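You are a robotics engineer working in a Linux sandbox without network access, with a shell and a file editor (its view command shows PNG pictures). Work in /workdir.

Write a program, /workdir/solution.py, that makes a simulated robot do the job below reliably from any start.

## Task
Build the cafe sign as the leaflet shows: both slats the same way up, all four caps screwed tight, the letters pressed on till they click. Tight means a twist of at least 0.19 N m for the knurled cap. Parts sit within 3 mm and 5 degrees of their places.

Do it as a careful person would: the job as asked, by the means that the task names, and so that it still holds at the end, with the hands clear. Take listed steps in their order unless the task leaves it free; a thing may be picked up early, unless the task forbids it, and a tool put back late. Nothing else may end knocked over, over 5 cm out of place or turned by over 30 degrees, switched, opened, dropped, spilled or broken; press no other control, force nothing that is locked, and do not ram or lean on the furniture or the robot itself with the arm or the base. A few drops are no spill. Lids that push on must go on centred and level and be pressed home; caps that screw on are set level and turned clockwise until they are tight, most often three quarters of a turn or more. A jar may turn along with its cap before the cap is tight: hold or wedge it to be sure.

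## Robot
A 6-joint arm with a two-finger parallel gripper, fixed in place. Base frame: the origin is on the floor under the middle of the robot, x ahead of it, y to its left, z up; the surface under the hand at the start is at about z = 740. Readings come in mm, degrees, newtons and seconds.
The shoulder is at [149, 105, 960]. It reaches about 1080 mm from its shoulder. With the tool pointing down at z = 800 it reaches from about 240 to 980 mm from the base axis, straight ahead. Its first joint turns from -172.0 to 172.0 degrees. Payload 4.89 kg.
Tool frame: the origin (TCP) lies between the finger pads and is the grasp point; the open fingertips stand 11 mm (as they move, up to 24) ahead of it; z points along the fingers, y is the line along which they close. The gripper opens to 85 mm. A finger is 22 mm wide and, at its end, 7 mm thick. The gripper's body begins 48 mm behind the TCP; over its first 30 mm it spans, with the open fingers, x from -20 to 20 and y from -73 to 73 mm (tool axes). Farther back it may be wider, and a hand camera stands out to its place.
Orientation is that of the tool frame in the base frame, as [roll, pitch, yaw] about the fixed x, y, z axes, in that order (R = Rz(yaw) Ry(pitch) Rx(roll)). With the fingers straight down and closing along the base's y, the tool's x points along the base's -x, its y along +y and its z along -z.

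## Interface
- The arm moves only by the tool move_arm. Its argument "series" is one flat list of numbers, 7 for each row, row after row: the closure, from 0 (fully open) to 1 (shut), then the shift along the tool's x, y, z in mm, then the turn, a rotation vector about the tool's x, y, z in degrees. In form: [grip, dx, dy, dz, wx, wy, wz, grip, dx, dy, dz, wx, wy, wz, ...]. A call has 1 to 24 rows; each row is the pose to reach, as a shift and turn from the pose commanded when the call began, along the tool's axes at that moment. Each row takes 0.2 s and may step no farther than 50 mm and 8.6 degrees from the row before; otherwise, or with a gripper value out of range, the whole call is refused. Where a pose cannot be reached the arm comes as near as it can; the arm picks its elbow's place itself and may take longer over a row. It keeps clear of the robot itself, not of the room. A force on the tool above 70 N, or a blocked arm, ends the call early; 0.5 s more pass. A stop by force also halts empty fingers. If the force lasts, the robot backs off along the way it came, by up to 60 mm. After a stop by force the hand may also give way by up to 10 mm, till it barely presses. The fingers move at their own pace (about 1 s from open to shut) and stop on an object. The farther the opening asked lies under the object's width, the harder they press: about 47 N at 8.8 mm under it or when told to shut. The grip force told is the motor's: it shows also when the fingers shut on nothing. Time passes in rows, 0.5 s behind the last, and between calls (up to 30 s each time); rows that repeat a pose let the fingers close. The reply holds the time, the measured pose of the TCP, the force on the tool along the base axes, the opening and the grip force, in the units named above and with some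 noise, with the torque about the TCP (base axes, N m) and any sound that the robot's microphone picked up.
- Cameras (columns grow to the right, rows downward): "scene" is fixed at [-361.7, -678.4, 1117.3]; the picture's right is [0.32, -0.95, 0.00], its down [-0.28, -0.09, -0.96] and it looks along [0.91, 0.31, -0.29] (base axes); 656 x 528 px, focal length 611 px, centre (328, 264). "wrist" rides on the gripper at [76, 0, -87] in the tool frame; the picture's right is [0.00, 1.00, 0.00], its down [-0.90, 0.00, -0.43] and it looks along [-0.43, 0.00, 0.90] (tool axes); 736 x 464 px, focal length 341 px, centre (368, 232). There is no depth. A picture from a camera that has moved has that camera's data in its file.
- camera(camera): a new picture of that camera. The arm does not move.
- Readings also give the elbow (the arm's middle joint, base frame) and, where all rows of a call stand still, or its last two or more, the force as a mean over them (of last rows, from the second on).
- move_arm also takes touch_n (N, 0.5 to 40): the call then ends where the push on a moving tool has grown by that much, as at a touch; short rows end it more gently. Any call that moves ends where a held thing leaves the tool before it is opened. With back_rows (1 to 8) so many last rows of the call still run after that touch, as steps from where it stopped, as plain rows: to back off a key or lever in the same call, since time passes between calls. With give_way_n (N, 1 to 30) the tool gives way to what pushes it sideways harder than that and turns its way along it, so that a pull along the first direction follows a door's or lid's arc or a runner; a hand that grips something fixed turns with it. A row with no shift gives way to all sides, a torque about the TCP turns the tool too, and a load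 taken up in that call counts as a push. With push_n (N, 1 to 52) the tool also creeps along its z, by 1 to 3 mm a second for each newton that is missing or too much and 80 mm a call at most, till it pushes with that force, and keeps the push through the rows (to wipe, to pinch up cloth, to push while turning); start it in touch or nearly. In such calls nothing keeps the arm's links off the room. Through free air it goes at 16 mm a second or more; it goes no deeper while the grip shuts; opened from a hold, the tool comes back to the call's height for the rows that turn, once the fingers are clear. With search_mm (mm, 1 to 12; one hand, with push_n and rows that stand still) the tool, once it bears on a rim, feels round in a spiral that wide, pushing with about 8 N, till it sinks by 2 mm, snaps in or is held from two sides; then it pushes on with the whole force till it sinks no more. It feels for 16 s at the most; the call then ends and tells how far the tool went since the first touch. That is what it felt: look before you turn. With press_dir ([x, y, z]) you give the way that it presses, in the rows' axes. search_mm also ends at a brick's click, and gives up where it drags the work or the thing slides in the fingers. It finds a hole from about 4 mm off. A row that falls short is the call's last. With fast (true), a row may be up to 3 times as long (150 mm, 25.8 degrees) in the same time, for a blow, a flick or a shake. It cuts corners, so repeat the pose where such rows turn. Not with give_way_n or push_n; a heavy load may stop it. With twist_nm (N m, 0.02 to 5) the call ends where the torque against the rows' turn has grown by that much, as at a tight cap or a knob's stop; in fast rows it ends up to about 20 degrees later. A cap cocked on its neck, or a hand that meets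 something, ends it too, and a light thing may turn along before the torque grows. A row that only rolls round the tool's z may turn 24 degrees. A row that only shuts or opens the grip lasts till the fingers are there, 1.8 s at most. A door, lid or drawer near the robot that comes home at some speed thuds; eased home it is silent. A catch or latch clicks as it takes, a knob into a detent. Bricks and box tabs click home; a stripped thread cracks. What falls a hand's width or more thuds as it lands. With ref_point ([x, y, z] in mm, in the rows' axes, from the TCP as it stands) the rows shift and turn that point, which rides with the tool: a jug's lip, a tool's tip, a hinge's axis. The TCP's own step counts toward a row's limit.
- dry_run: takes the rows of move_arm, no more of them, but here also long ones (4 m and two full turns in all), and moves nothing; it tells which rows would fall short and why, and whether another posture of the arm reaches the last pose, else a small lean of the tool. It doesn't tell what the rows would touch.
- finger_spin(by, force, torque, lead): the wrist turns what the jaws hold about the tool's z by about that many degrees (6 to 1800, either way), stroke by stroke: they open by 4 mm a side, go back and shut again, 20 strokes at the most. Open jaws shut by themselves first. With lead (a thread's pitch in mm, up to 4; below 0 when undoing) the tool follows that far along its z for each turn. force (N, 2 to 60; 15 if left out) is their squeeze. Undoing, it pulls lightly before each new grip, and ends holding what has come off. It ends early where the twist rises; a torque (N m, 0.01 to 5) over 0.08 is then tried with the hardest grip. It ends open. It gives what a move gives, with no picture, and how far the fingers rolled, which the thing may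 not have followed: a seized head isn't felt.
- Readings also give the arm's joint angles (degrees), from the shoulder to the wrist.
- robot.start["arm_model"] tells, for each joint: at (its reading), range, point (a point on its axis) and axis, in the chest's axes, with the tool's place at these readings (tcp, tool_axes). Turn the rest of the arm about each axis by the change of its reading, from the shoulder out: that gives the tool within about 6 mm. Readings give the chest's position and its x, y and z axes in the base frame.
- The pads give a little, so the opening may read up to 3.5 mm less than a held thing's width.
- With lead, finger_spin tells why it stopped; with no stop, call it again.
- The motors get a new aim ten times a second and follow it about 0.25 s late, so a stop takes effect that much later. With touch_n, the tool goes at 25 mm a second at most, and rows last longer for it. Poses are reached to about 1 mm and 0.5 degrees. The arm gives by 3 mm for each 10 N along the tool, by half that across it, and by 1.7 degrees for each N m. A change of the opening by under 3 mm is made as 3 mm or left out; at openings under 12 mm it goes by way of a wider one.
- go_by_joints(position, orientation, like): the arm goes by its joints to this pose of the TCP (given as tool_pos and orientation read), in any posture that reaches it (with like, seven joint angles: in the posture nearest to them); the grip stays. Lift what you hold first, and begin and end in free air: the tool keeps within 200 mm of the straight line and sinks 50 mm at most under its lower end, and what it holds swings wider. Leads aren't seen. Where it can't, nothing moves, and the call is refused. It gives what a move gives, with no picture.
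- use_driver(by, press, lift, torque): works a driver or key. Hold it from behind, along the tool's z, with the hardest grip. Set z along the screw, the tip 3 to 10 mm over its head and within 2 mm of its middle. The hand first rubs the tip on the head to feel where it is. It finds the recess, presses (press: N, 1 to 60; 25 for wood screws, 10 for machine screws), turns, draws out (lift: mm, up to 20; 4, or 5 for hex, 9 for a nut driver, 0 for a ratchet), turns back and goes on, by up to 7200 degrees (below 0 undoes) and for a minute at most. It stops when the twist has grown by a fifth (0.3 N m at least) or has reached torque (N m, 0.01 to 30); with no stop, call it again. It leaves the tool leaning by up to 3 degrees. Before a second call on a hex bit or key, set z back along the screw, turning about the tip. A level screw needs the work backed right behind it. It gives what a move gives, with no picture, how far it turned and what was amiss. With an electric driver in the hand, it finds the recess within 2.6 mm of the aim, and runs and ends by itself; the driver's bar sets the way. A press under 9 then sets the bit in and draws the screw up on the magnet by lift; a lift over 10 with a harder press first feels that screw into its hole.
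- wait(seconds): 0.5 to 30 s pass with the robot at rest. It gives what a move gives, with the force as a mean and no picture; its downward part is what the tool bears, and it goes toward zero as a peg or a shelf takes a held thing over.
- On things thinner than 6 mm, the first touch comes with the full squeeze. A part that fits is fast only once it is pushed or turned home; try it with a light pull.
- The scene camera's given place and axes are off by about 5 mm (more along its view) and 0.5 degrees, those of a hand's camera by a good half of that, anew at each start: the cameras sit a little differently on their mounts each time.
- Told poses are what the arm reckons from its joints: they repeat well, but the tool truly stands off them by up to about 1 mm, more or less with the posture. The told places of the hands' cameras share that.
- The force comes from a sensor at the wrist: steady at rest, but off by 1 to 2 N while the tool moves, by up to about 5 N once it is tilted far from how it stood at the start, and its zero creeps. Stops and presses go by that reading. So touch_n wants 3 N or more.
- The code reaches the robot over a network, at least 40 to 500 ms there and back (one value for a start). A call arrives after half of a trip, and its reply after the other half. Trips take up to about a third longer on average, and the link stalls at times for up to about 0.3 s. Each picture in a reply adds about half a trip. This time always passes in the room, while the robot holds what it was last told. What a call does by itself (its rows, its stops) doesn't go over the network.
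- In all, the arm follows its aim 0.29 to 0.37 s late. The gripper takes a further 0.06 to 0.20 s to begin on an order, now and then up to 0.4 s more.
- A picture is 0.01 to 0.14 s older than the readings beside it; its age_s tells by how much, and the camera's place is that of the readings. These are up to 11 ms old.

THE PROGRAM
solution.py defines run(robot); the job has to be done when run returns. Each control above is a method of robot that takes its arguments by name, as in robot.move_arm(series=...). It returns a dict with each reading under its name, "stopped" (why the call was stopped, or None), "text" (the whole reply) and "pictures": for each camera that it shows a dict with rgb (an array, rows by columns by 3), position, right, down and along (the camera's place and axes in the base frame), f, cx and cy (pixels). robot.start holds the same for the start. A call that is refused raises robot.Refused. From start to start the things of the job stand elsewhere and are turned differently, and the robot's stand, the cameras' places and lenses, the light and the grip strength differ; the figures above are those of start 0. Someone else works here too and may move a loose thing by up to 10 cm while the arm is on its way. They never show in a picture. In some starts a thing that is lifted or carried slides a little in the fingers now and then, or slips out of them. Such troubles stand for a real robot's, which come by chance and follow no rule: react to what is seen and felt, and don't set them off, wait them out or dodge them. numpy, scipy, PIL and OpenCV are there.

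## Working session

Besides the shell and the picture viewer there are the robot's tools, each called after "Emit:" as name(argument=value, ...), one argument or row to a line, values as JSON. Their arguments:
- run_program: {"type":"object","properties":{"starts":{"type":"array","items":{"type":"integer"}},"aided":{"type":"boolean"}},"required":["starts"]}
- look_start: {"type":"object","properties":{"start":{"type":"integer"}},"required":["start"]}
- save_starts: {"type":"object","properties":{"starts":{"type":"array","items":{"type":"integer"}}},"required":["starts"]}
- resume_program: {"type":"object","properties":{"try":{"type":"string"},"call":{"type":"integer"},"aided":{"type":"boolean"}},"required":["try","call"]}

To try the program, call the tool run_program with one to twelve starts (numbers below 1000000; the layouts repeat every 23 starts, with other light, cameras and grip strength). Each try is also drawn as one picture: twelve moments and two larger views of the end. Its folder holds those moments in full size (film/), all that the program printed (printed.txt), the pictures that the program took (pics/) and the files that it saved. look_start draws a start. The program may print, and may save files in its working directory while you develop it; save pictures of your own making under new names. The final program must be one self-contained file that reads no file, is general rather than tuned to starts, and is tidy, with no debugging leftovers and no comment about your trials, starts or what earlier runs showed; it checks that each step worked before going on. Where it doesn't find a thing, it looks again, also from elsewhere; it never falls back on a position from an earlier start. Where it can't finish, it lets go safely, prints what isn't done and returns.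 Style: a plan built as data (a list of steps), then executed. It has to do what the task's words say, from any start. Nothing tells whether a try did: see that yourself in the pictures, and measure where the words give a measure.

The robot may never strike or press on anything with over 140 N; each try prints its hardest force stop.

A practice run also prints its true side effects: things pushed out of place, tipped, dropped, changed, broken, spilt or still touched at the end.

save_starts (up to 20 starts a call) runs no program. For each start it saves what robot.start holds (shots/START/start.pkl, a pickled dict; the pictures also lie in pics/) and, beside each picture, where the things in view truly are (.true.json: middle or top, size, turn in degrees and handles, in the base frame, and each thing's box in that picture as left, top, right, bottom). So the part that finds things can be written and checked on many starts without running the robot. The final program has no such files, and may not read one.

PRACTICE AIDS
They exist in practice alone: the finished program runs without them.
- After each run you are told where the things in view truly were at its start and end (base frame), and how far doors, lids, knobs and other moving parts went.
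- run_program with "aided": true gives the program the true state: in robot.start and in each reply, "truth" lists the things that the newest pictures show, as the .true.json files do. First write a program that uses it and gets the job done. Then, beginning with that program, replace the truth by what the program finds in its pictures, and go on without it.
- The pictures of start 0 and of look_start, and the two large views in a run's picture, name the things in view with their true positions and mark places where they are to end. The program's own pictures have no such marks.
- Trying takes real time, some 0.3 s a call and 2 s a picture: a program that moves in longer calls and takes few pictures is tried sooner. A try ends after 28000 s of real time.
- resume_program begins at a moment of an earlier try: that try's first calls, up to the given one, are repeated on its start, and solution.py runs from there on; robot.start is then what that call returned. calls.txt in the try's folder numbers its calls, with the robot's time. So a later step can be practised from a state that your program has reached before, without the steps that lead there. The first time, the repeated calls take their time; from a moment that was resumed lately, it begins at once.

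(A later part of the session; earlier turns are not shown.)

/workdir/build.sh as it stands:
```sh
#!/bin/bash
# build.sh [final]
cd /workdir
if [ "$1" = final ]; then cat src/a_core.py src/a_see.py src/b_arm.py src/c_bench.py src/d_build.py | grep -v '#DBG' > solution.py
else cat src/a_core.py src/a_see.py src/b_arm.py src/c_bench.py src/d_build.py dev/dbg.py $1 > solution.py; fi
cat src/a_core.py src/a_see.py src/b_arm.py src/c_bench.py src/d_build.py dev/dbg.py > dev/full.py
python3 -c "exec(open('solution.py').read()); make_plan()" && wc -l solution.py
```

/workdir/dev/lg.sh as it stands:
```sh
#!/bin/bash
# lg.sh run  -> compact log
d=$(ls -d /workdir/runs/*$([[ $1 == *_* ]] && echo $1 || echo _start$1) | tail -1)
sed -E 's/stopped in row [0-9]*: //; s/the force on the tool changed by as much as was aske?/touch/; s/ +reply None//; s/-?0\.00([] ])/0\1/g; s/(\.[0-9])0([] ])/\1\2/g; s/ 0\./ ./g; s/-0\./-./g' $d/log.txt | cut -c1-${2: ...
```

Emit:
run_program(
  starts=[375,352,329],
  aided=true,
)

```text
start 375: the program ran to its end; ended at 4103 s after 2329 calls; force stops 0; side effects: none; picture: runs/058_start375/film.png
truly, at the start (base frame, mm): sign backboard middle [417.0, 565.0, 766.0], turned 6.0 degrees; sign spacer middle [756.0, 322.0, 750.0], turned -166.0 degrees; sign spacer middle [944.0, 592.0, 750.0], turned -49.0 degrees; sign spacer middle [499.0, 296.0, 750.0], turned 172.0 degrees; sign spacer middle [524.0, 347.0, 750.0], turned 148.0 degrees; teal arrow slat middle [274.0, 920.0, 758.0], turned 44.0 degrees; white letter slat middle [332.0, 833.0, 761.0], turned 42.0 degrees; knurled cap middle [608.0, 377.0, 748.0], turned 156.0 degrees; knurled cap middle [704.0, 449.0, 748.0], turned -6.0 degrees; knurled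 cap middle [699.0, 534.0, 748.0], turned 155.0 degrees; knurled cap middle [833.0, 600.0, 748.0], turned -171.0 degrees; raised f letter middle [650.0, 298.0, 747.0], turned 58.0 degrees; raised e letter middle [800.0, 477.0, 747.0], turned 124.0 degrees; raised c letter middle [626.0, 701.0, 747.0], turned 161.0 degrees; raised a letter middle [760.0, 423.0, 747.0], turned -120.0 degrees
truly, at the end (base frame, mm): sign backboard middle [417.0, 565.0, 766.0], turned 6.0 degrees; sign spacer middle [286.0, 513.0, 768.0], turned 3.0 degrees; sign spacer middle [548.0, 618.0, 768.0], turned -79.0 degrees; sign spacer middle [279.0, 592.0, 768.0], turned -156.0 degrees; sign spacer middle [286.0, 513.0, 788.0], turned -87.0 degrees; teal arrow slat middle [274.0, 920.0, 758.0], turned 44.0 degrees; white letter slat middle [332.0, 833.0, 761.0], turned 42.0 degrees; knurled cap middle [608.0, 377.0, 748.0], turned 156.0 degrees; knurled cap middle [702.0, 447.0, 748.0], turned -6.0 degrees; knurled cap middle [699.0, 534.0, 748.0], turned 155.0 degrees; knurled cap middle [833.0, 600.0, 748.0], turned -171.0 degrees; raised f letter middle [650.0, 298.0, 747.0], turned 58.0 degrees; raised e letter middle [800.0, 477.0, 747.0], turned 124.0 degrees; raised c letter middle [626.0, 701.0, 747.0], turned 161.0 degrees; raised a letter middle [760.0, 423.0, 747.0], turned -120.0 degrees
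[69] Setback: the fingers met something beside the spacer
[98] Setback: the arm did not get there
[785] Setback: no spacer was found where the hand can take it
[945] Setback: no spacer was found where the hand can take it
[1191] Setback: no spacer was found where the hand can take it
[1441] Setback: no spacer was found where the hand can take it
[1642] Setback: no spacer was found where the hand can take it
[1928] Setback: no spacer was found where the hand can take it
[2151] Setback: no spacer was found where the hand can take it
[2325] Setback: no spacer was found where the hand can take it
[2329] Not done: put a spacer on the lower right stud

start 352: the program ran to its end; ended at 2902 s after 1536 calls; force stops 0; side effects: none; picture: runs/058_start352/film.png
truly, at the start (base frame, mm): sign backboard middle [417.0, 565.0, 766.0], turned 6.0 degrees; sign spacer middle [756.0, 321.0, 750.0], turned -166.0 degrees; sign spacer middle [944.0, 592.0, 750.0], turned -49.0 degrees; sign spacer middle [499.0, 296.0, 750.0], turned 172.0 degrees; sign spacer middle [524.0, 347.0, 750.0], turned 148.0 degrees; teal arrow slat middle [274.0, 920.0, 758.0], turned 44.0 degrees; white letter slat middle [332.0, 832.0, 761.0], turned 42.0 degrees; knurled cap middle [609.0, 377.0, 748.0], turned 156.0 degrees; knurled cap middle [704.0, 448.0, 748.0], turned -6.0 degrees; knurled cap middle [699.0, 534.0, 748.0], turned 155.0 degrees; knurled cap middle [833.0, 600.0, 748.0], turned -171.0 degrees; raised f letter middle [650.0, 298.0, 747.0], turned 58.0 degrees; raised e letter middle [801.0, 477.0, 747.0], turned 124.0 degrees; raised c letter middle [627.0, 701.0, 747.0], turned 161.0 degrees; raised a letter middle [760.0, 423.0, 747.0], turned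 -120.0 degrees
truly, at the end (base frame, mm): sign backboard middle [417.0, 565.0, 766.0], turned 6.0 degrees; sign spacer middle [287.0, 513.0, 768.0], turned 29.0 degrees; sign spacer middle [548.0, 617.0, 768.0], turned -78.0 degrees; sign spacer middle [279.0, 591.0, 768.0], turned -151.0 degrees; sign spacer middle [934.0, 709.0, 749.0], turned 167.0 degrees; teal arrow slat middle [274.0, 920.0, 758.0], turned 44.0 degrees; white letter slat middle [332.0, 832.0, 761.0], turned 42.0 degrees; knurled cap middle [609.0, 377.0, 748.0], turned 156.0 degrees; knurled cap middle [703.0, 448.0, 748.0], turned -6.0 degrees; knurled cap middle [699.0, 534.0, 748.0], turned 155.0 degrees; knurled cap middle [833.0, 600.0, 748.0], turned -171.0 degrees; raised f letter middle [650.0, 298.0, 747.0], turned 58.0 degrees; raised e letter middle [801.0, 477.0, 747.0], turned 124.0 degrees; raised c letter middle [627.0, 701.0, 747.0], turned 161.0 degrees; raised a letter middle [760.0, 423.0, 747.0], turned -120.0 degrees
[73] Setback: the fingers met something beside the spacer
[91] Setback: the fingers met something beside the spacer
[120] Setback: the arm did not get there
[627] Setback: no spacer was found where the hand can take it
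[758] Setback: no spacer was found where the hand can take it
[903] Setback: no spacer was found where the hand can take it
[1008] Setback: no spacer was found where the hand can take it
[1151] Setback: no spacer was found where the hand can take it
[1321] Setback: no spacer was found where the hand can take it
[1427] Setback: no spacer was found where the hand can take it
[1532] Setback: no spacer was found where the hand can take it
[1536] Not done: put a spacer on the lower right stud

start 329: the program ran to its end; ended at 3210 s after 1787 calls; force stops 0; side effects: none; picture: runs/058_start329/film.png
truly, at the start (base frame, mm): sign backboard middle [417.0, 565.0, 766.0], turned 6.0 degrees; sign spacer middle [756.0, 321.0, 750.0], turned -166.0 degrees; sign spacer middle [944.0, 592.0, 750.0], turned -49.0 degrees; sign spacer middle [499.0, 296.0, 750.0], turned 172.0 degrees; sign spacer middle [524.0, 347.0, 750.0], turned 148.0 degrees; teal arrow slat middle [274.0, 920.0, 758.0], turned 44.0 degrees; white letter slat middle [332.0, 832.0, 761.0], turned 42.0 degrees; knurled cap middle [609.0, 377.0, 748.0], turned 156.0 degrees; knurled cap middle [704.0, 448.0, 748.0], turned -6.0 degrees; knurled cap middle [699.0, 534.0, 748.0], turned 155.0 degrees; knurled cap middle [833.0, 600.0, 748.0], turned -171.0 degrees; raised f letter middle [650.0, 298.0, 747.0], turned 58.0 degrees; raised e letter middle [801.0, 477.0, 747.0], turned 124.0 degrees; raised c letter middle [627.0, 701.0, 747.0], turned 161.0 degrees; raised a letter middle [760.0, 423.0, 747.0], turned -120.0 degrees
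truly, at the end (base frame, mm): sign backboard middle [417.0, 565.0, 766.0], turned 6.0 degrees; sign spacer middle [921.0, 668.0, 750.0], turned -178.0 degrees; sign spacer middle [548.0, 618.0, 768.0], turned -78.0 degrees; sign spacer middle [280.0, 592.0, 768.0], turned -156.0 degrees; sign spacer middle [914.0, 669.0, 770.0], turned 158.0 degrees; teal arrow slat middle [274.0, 920.0, 758.0], turned 44.0 degrees; white letter slat middle [332.0, 832.0, 761.0], turned 42.0 degrees; knurled cap middle [609.0, 377.0, 748.0], turned 156.0 degrees; knurled cap middle [704.0, 448.0, 748.0], turned -7.0 degrees; knurled cap middle [699.0, 534.0, 748.0], turned 155.0 degrees; knurled cap middle [833.0, 600.0, 748.0], turned -171.0 degrees; raised f letter middle [650.0, 298.0, 747.0], turned 58.0 degrees; raised e letter middle [801.0, 477.0, 747.0], turned 124.0 degrees; raised c letter middle [627.0, 701.0, 747.0], turned 161.0 degrees; raised a letter middle [760.0, 423.0, 747.0], turned -120.0 degrees
[71] Setback: the fingers met something beside the spacer
[93] Setback: the fingers met something beside the spacer
[122] Setback: the arm did not get there
[369] Setback: no spacer was found where the hand can take it
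[800] Setback: no spacer was found where the hand can take it
[917] Setback: no spacer was found where the hand can take it
[1051] Setback: no spacer was found where the hand can take it
[1280] Setback: no spacer was found where the hand can take it
[1385] Setback: no spacer was found where the hand can take it
[1492] Setback: no spacer was found where the hand can take it
[1692] Setback: no spacer was found where the hand can take it
[1783] Setback: no spacer was found where the hand can take it
[1787] Not done: put a spacer on the lower left stud; put a spacer on the lower right stud
```

```bash
cd /workdir && ./build.sh final; for s in 375 352 329; do echo == $s; dev/lg.sh 058_start$s 130 | grep -E "PLANTED|examine.*\[\[|!!|gripped|short" | head -20; done
```

```text
1890 solution.py
== 375
7 10s p2    short [-70 409.7 306.1] [-135.27 405.37 305.0] [366.77 17.54] [89.6 -9.8 0 113.2 103.4 90.2 -17.6]
64 102s p20  examine spacer [755.19 322.1 10] [[755.65 322.04 10.23] [0 0 -1.0] 1.0]
69 118s p20 !! Setback: the fingers met something beside the spacer
84 141s p24  examine spacer [755.65 322.04 10] [[755.64 322.18 10.06] [0 0 -1.0] 1.0]
90 151s p25  gripped 60 17.3 40.4 [-.87 -.47 -.03] 1.0 [270.43 161.33]
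98 176s p25    short [584.2 597.1 137.98] [585.22 596.35 150.03] [202.02 -21.27] [37.8 40.4 0 82.4 142.4 86.1 21.2]
98 176s p25 !! Setback: the arm did not get there
113 199s p29  examine spacer [524.27 346.87 10] [[524.21 347.24 10.15] [0 0 -1.0] 1.0]
123 219s p30  gripped 60 17.6 42.9 [0.46 .26 .01] 1.0 [499.33 -165.51]
132 240s p31 PLANTED far 1082
148 265s p36  examine spacer [498.85 296.47 10] [[498.89 296.39 9.92] [0 0 -1.0] 1.0]
154 276s p37  gripped 0 17.6 42.4 [-.24 -.08 0] 1.0 [401.66 .62]
284 506s p76  examine spacer [905.59 647.13 15.0] [[943.64 593.0 10.21] [0 0 -1.0] 1.0]
290 515s p77  gripped 45.0 18.4 44.6 [-.67 .18 .33] 1.0 [11.71 11.91]
311 554s p82  examine spacer [757.05 325.52 10] [[755.96 325.91 10.28] [0 0 -1.0] 1.0]
317 566s p83  gripped 0 18.4 45.0 [0.07 .06 0] 1.0 [158.35 5.08]
460 804s p127  examine spacer [902.64 658.59 15.0] [[915.99 666.08 10.5] [-.01 -.01 -1.0] .78]
471 824s p128  gripped 52.5 17.6 44.3 [-.4 -.29 -.18] 1.0 [2.8 -165.05]
492 865s p133  examine spacer [756.81 325.89 9.38] [[757.32 325.9 8.96] [1.0 0 0] .8]
499 879s p134  gripped 30.18 17.3 44.1 [0.08 -.24 -.01] 1.0 [202.8 -61.39]
== 352
66 119s p21  examine spacer [759.35 320.14 10] [[755.85 320.46 10.51] [0 0 -1.0] 1.0]
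73 139s p21 !! Setback: the fingers met something beside the spacer
88 165s p25  examine spacer [755.85 320.46 10] [[755.79 320.26 10.58] [0 0 -1.0] 1.0]
91 174s p25 !! Setback: the fingers met something beside the spacer
107 207s p29  examine spacer [755.79 320.26 10] [[755.87 320.32 10.49] [0 0 -1.0] 1.0]
114 225s p30  gripped 60 18.5 43.0 [-.03 -.16 .22] 1.0 [292.24 -137.88]
120 243s p30    short [586.2 595.3 136.72] [586.19 595.46 150.17] [200.27 -20.72] [37.6 40.6 0 82.1 141.9 86.1 20.7]
120 243s p30 !! Setback: the arm did not get there
135 269s p34  examine spacer [527.37 349.01 10] [[524.62 345.62 10.54] [0 0 -1.0] 1.0]
143 289s p35  gripped 60 17.2 42.1 [-.39 .38 .01] 1.0 [499.67 -165.07]
152 311s p36 PLANTED far 1082
168 339s p41  examine spacer [499.54 294.66 10] [[499.05 294.93 10.64] [0 -.01 -1.0] 1.0]
174 352s p42  gripped 0 17.2 42.9 [0.11 -.57 0] 1.0 [402.98 1.17]
322 634s p85  examine spacer [932.25 591.62 15.0] [[944.02 591.63 10.12] [0 -.01 -1.0] 1.0]
328 645s p86  gripped 45.0 18.5 42.6 [0.55 .4 .17] 1.0 [12.19 3.08]
349 688s p91  examine spacer [758.68 325.4 10] [[757.81 326.07 10.65] [0 0 -1.0] 1.0]
355 701s p92  gripped 0 18.5 43.2 [-.3 .03 0] 1.0 [157.4 5.22]
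499 956s p136  examine spacer [899.05 641.16 15.0] [[909.16 648.06 8.9] [1.0 0 -.01] 1.0]
506 971s p137  gripped 52.8 17.2 41.8 [0.41 .43 -.09] 1.0 [0.57 -135.28]
528 1018s p142  examine spacer [756.57 324.54 10] [[754.32 325.29 10.29] [0 0 -1.0] 1.0]
== 329
66 110s p21  examine spacer [755.39 319.72 10] [[755.58 321.84 10.69] [0 0 -1.0] 1.0]
71 126s p21 !! Setback: the fingers met something beside the spacer
86 150s p25  examine spacer [755.58 321.84 10] [[755.39 321.81 10.78] [0 0 -1.0] 1.0]
93 163s p25 !! Setback: the fingers met something beside the spacer
109 193s p29  examine spacer [755.39 321.81 10] [[755.57 321.82 10.72] [0 0 -1.0] 1.0]
116 210s p30  gripped 60 18.5 40.4 [0.33 .24 .02] 1.0 [292.17 -138.47]
122 227s p30    short [584.7 597.0 136.74] [585.11 596.59 150.07] [201.35 -21.12] [37.8 40.5 0 82.3 142.2 86.0 21.1]
122 227s p30 !! Setback: the arm did not get there
137 251s p34  examine spacer [522.79 349.29 10] [[524.04 346.95 10.66] [0 0 -1.0] 1.0]
145 269s p35  gripped 60 17.6 40 [-.06 .25 -.2] 1.0 [499.58 -165.63]
154 290s p36 PLANTED far 1083
170 316s p41  examine spacer [498.82 296.25 10] [[498.78 296.12 10.56] [0 0 -1.0] 1.0]
176 328s p42  gripped 0 17.6 40.3 [-.78 .05 0] 1.0 [401.68 .69]
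369 670s p101 !! Setback: no spacer was found where the hand can take it
514 926s p146  examine spacer [931.23 588.15 15.0] [[943.73 592.57 10.22] [0 .01 -1.0] 1.0]
520 936s p147  gripped 45.0 18.5 40.9 [0.32 .39 .17] 1.0 [13.44 11.67]
541 975s p152  examine spacer [756.61 325.51 10] [[756.68 326.07 10.6] [0 0 -1.0] 1.0]
547 987s p153  gripped 0 18.5 40.8 [-.39 -.55 0] .98 [157.69 4.66]
800 1449s p229 !! Setback: no spacer was found where the hand can take it
917 1654s p265  examine spacer [909.23 650.09 15.0] [[920.31 668.7 10.62] [-.01 0 -1.0] .76]
```

```bash
cd /workdir && ls && cat build.sh && diff -r src_055 src; cat dev/far.py; cat dev/block.py; cat dev/lg.sh
```

```text
build.sh
cand_e.py
dev
final_a.py
final_b.py
final_c.py
final_d.py
final_e.py
pics
runs
shots
solution.py
src
src_029
src_031
src_033
src_042
src_051
src_055
src_ok22
start0
#!/bin/bash
# build.sh [final]
cd /workdir
if [ "$1" = final ]; then cat src/a_core.py src/a_see.py src/b_arm.py src/c_bench.py src/d_build.py | grep -v '#DBG' > solution.py
else cat src/a_core.py src/a_see.py src/b_arm.py src/c_bench.py src/d_build.py dev/dbg.py $1 > solution.py; fi
cat src/a_core.py src/a_see.py src/b_arm.py src/c_bench.py src/d_build.py dev/dbg.py > dev/full.py
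python3 -c "exec(open('solution.py').read()); make_plan()" && wc -l solution.py
diff -r src_055/c_bench.py src/c_bench.py
104c104,105
<             hands = (over @ shift(-back) @ HAND_DOWN for back in (45, 100, 155, 210))
---
>             hands = (over @ shift(-back) @ turn(y=-lean) @ HAND_DOWN
>                      for back, lean in ((45, 0), (100, 0), (155, 0), (100, 25), (155, 25)))
171,172c172,177
<         """Searches for a lost small part: where its colour shows unexplained, then where it would not show."""
<         blobs = [top for view in views for shapes, top in find_blobs(view, self.covers())
---
>         """Searches for a lost small part: where its colour shows unexplained, then where it would not show.
> 
>         A part that was lost over the board is sought there first, since it may lie in the way of the next one.
>         """
>         covers = [thing for thing in self.covers() if not (thing.shape is BOARD and shape is SPACER)]
>         blobs = [top for view in views for shapes, top in find_blobs(view, covers)
175a181,182
>         if Thing(BOARD, self.board).distance(hidden[0]) < 5:
>             blobs.append(hidden.pop(0))
diff -r src_055/d_build.py src/d_build.py
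98c98,99
<         if not all(self.arm.reaches(shift(z=z) @ hand) for z in (0, 90)):
---
>         poses = hand, shift(z=90) @ hand
>         if not all(self.arm.reaches(pose, spare=0) for pose in poses):
106c107,108
<         return abs(self.arm.posture(hand)[1]) / 2 + crowding + 400 * repeats
---
>         at_limit = not all(map(self.arm.reaches, poses))
>         return abs(self.arm.posture(hand)[1]) / 2 + crowding + 400 * repeats + 5000 * at_limit
378c380,383
<         """Lowers the held part on to its seat, feeling for the studs or pins if it lands on them."""
---
>         """Lowers the held part on to its seat, feeling for the studs or pins if it lands on them.
> 
>         A round part that stops well above or below the stud's tip has met something else.
>         """
392a398,401
>             if seat.shape.round and not astray and abs(self.offset(seat)[2] - seat.perch) > 4:
>                 self.set_down(seat)
>                 self.clear_stud(seat)
>                 break
394a404,410
>     def clear_stud(self, seat):
>         """Looks whether a part of the seat's kind has fallen beside its stud, and puts that on the table."""
>         self.view_board()
>         if self.examine(seat.shape, seat.on(self.board)[:3, 3]):
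>             self.fetch(seat)
>             self.set_down(seat)
> 
468a485
>             self.clear_stud(seat)


def plant(builder, seat, aside):
    builder.fetch(seat)
    arm = builder.arm
    spin = turn(z=yaw_of(inv(builder.board) @ builder.over_stud(seat) @ builder.held.pose))
    builder.carry(seat.on(builder.board, 40) @ shift(-np.sign(seat.x) * aside) @ spin @ inv(builder.held.pose))
    arm.slide(-43 * UP, 2, touch_n=4)
    builder.let_go()
    builder.view_board()
    log('PLANTED', seat.shape.name)
def plant_far(builder, seat, bearing):
    arm = builder.arm
    builder.seat = seat
    part = max((t for t in builder.loose if t.shape is SPACER and arm.polar(t.place)[1] < 1000), key=lambda t: arm.polar(t.place)[1])
    builder.loose.remove(part)
    part = builder.examine(SPACER, part.middle)
    if part is None: raise Setback('helper: gone')
    G = [g for g in grasps(part) if g.up @ part.pose[2, :3] > 0.9 and lean_of(part.pose @ g.hand) > 58 and builder.strain(part.pose @ g.hand, g.opening, part) < 400]
    grasp = max(G, key=lambda g: abs(arm.posture(part.pose @ g.hand)[1]))
    builder.pick_up(part, grasp)
    C = [(d, flat(*arm.at_polar(bearing, d, 0), yaw) @ grasp.hand) for d in range(1060, 1100) for yaw in range(0, 360, 2)]
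    d, hand = max((c for c in C if arm.reaches(c[1], 1)), key=lambda c: c[0])
    builder.carry(shift(z=16) @ hand)
    arm.slide(-17 * UP, 2, touch_n=4)
    builder.let_go()
    builder.view_board()
    builder.tumbled.add(SPACER)
    log('PLANTED far', d)
_plan = make_plan
def make_plan():
    plan, far = [], STATE.get('far')
    for step in _plan():
        if far:
            if step.goal == 'put a spacer on the upper left stud': plan.append(Step('plant', plant_far, (step.arguments[0], far)))
            if 'slat' in step.goal: break
        else:
            if step.goal == 'put a spacer on the upper right stud': plan.append(Step('plant', plant, (step.arguments[0], 14.5)))
            if step.goal == 'set a cap on the upper left stud': plan.append(Step('plant', plant, (step.arguments[0], 18)))
            if step.goal == 'set a cap on the lower left stud': break
        plan.append(step)
    return plan
STATE['far'] = 38.0


def plant(builder, seat, aside):
    builder.fetch(seat)
    arm = builder.arm
    spin = turn(z=yaw_of(inv(builder.board) @ builder.over_stud(seat) @ builder.held.pose))
    builder.carry(seat.on(builder.board, 40) @ shift(-np.sign(seat.x) * aside) @ spin @ inv(builder.held.pose))
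    arm.slide(-43 * UP, 2, touch_n=4)
    builder.let_go()
    builder.view_board()
    log('PLANTED', seat.shape.name)
def plant_far(builder, seat, bearing):
    arm = builder.arm
    builder.seat = seat
    part = max((t for t in builder.loose if t.shape is SPACER and arm.polar(t.place)[1] < 1000), key=lambda t: arm.polar(t.place)[1])
    builder.loose.remove(part)
    part = builder.examine(SPACER, part.middle)
    if part is None: raise Setback('helper: gone')
    G = [g for g in grasps(part) if g.up @ part.pose[2, :3] > 0.9 and lean_of(part.pose @ g.hand) > 58 and builder.strain(part.pose @ g.hand, g.opening, part) < 400]
    grasp = max(G, key=lambda g: abs(arm.posture(part.pose @ g.hand)[1]))
    builder.pick_up(part, grasp)
    C = [(d, flat(*arm.at_polar(bearing, d, 0), yaw) @ grasp.hand) for d in range(1060, 1100) for yaw in range(0, 360, 2)]
    d, hand = max((c for c in C if arm.reaches(c[1], 1)), key=lambda c: c[0])
    builder.carry(shift(z=16) @ hand)
    arm.slide(-17 * UP, 2, touch_n=4)
    builder.let_go()
    builder.view_board()
    builder.tumbled.add(SPACER)
    log('PLANTED far', d)
_plan = make_plan
def make_plan():
    plan, far = [], STATE.get('far')
    for step in _plan():
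        if far:
            if step.goal == 'put a spacer on the upper left stud': plan.append(Step('plant', plant_far, (step.arguments[0], far)))
            if 'slat' in step.goal: break
        else:
            if step.goal == 'put a spacer on the upper right stud': plan.append(Step('plant', plant, (step.arguments[0], 14.5)))
            if step.goal == 'set a cap on the upper left stud': plan.append(Step('plant', plant, (step.arguments[0], 18)))
            if step.goal == 'set a cap on the lower left stud': break
        plan.append(step)
    return plan
#!/bin/bash
# lg.sh run  -> compact log
d=$(ls -d /workdir/runs/*$([[ $1 == *_* ]] && echo $1 || echo _start$1) | tail -1)
sed -E 's/stopped in row [0-9]*: //; s/the force on the tool changed by as much as was aske?/touch/; s/ +reply None//; s/-?0\.00([] ])/0\1/g; s/(\.[0-9])0([] ])/\1\2/g; s/ 0\./ ./g; s/-0\./-./g' $d/log.txt | cut -c1-${2:-170}
```

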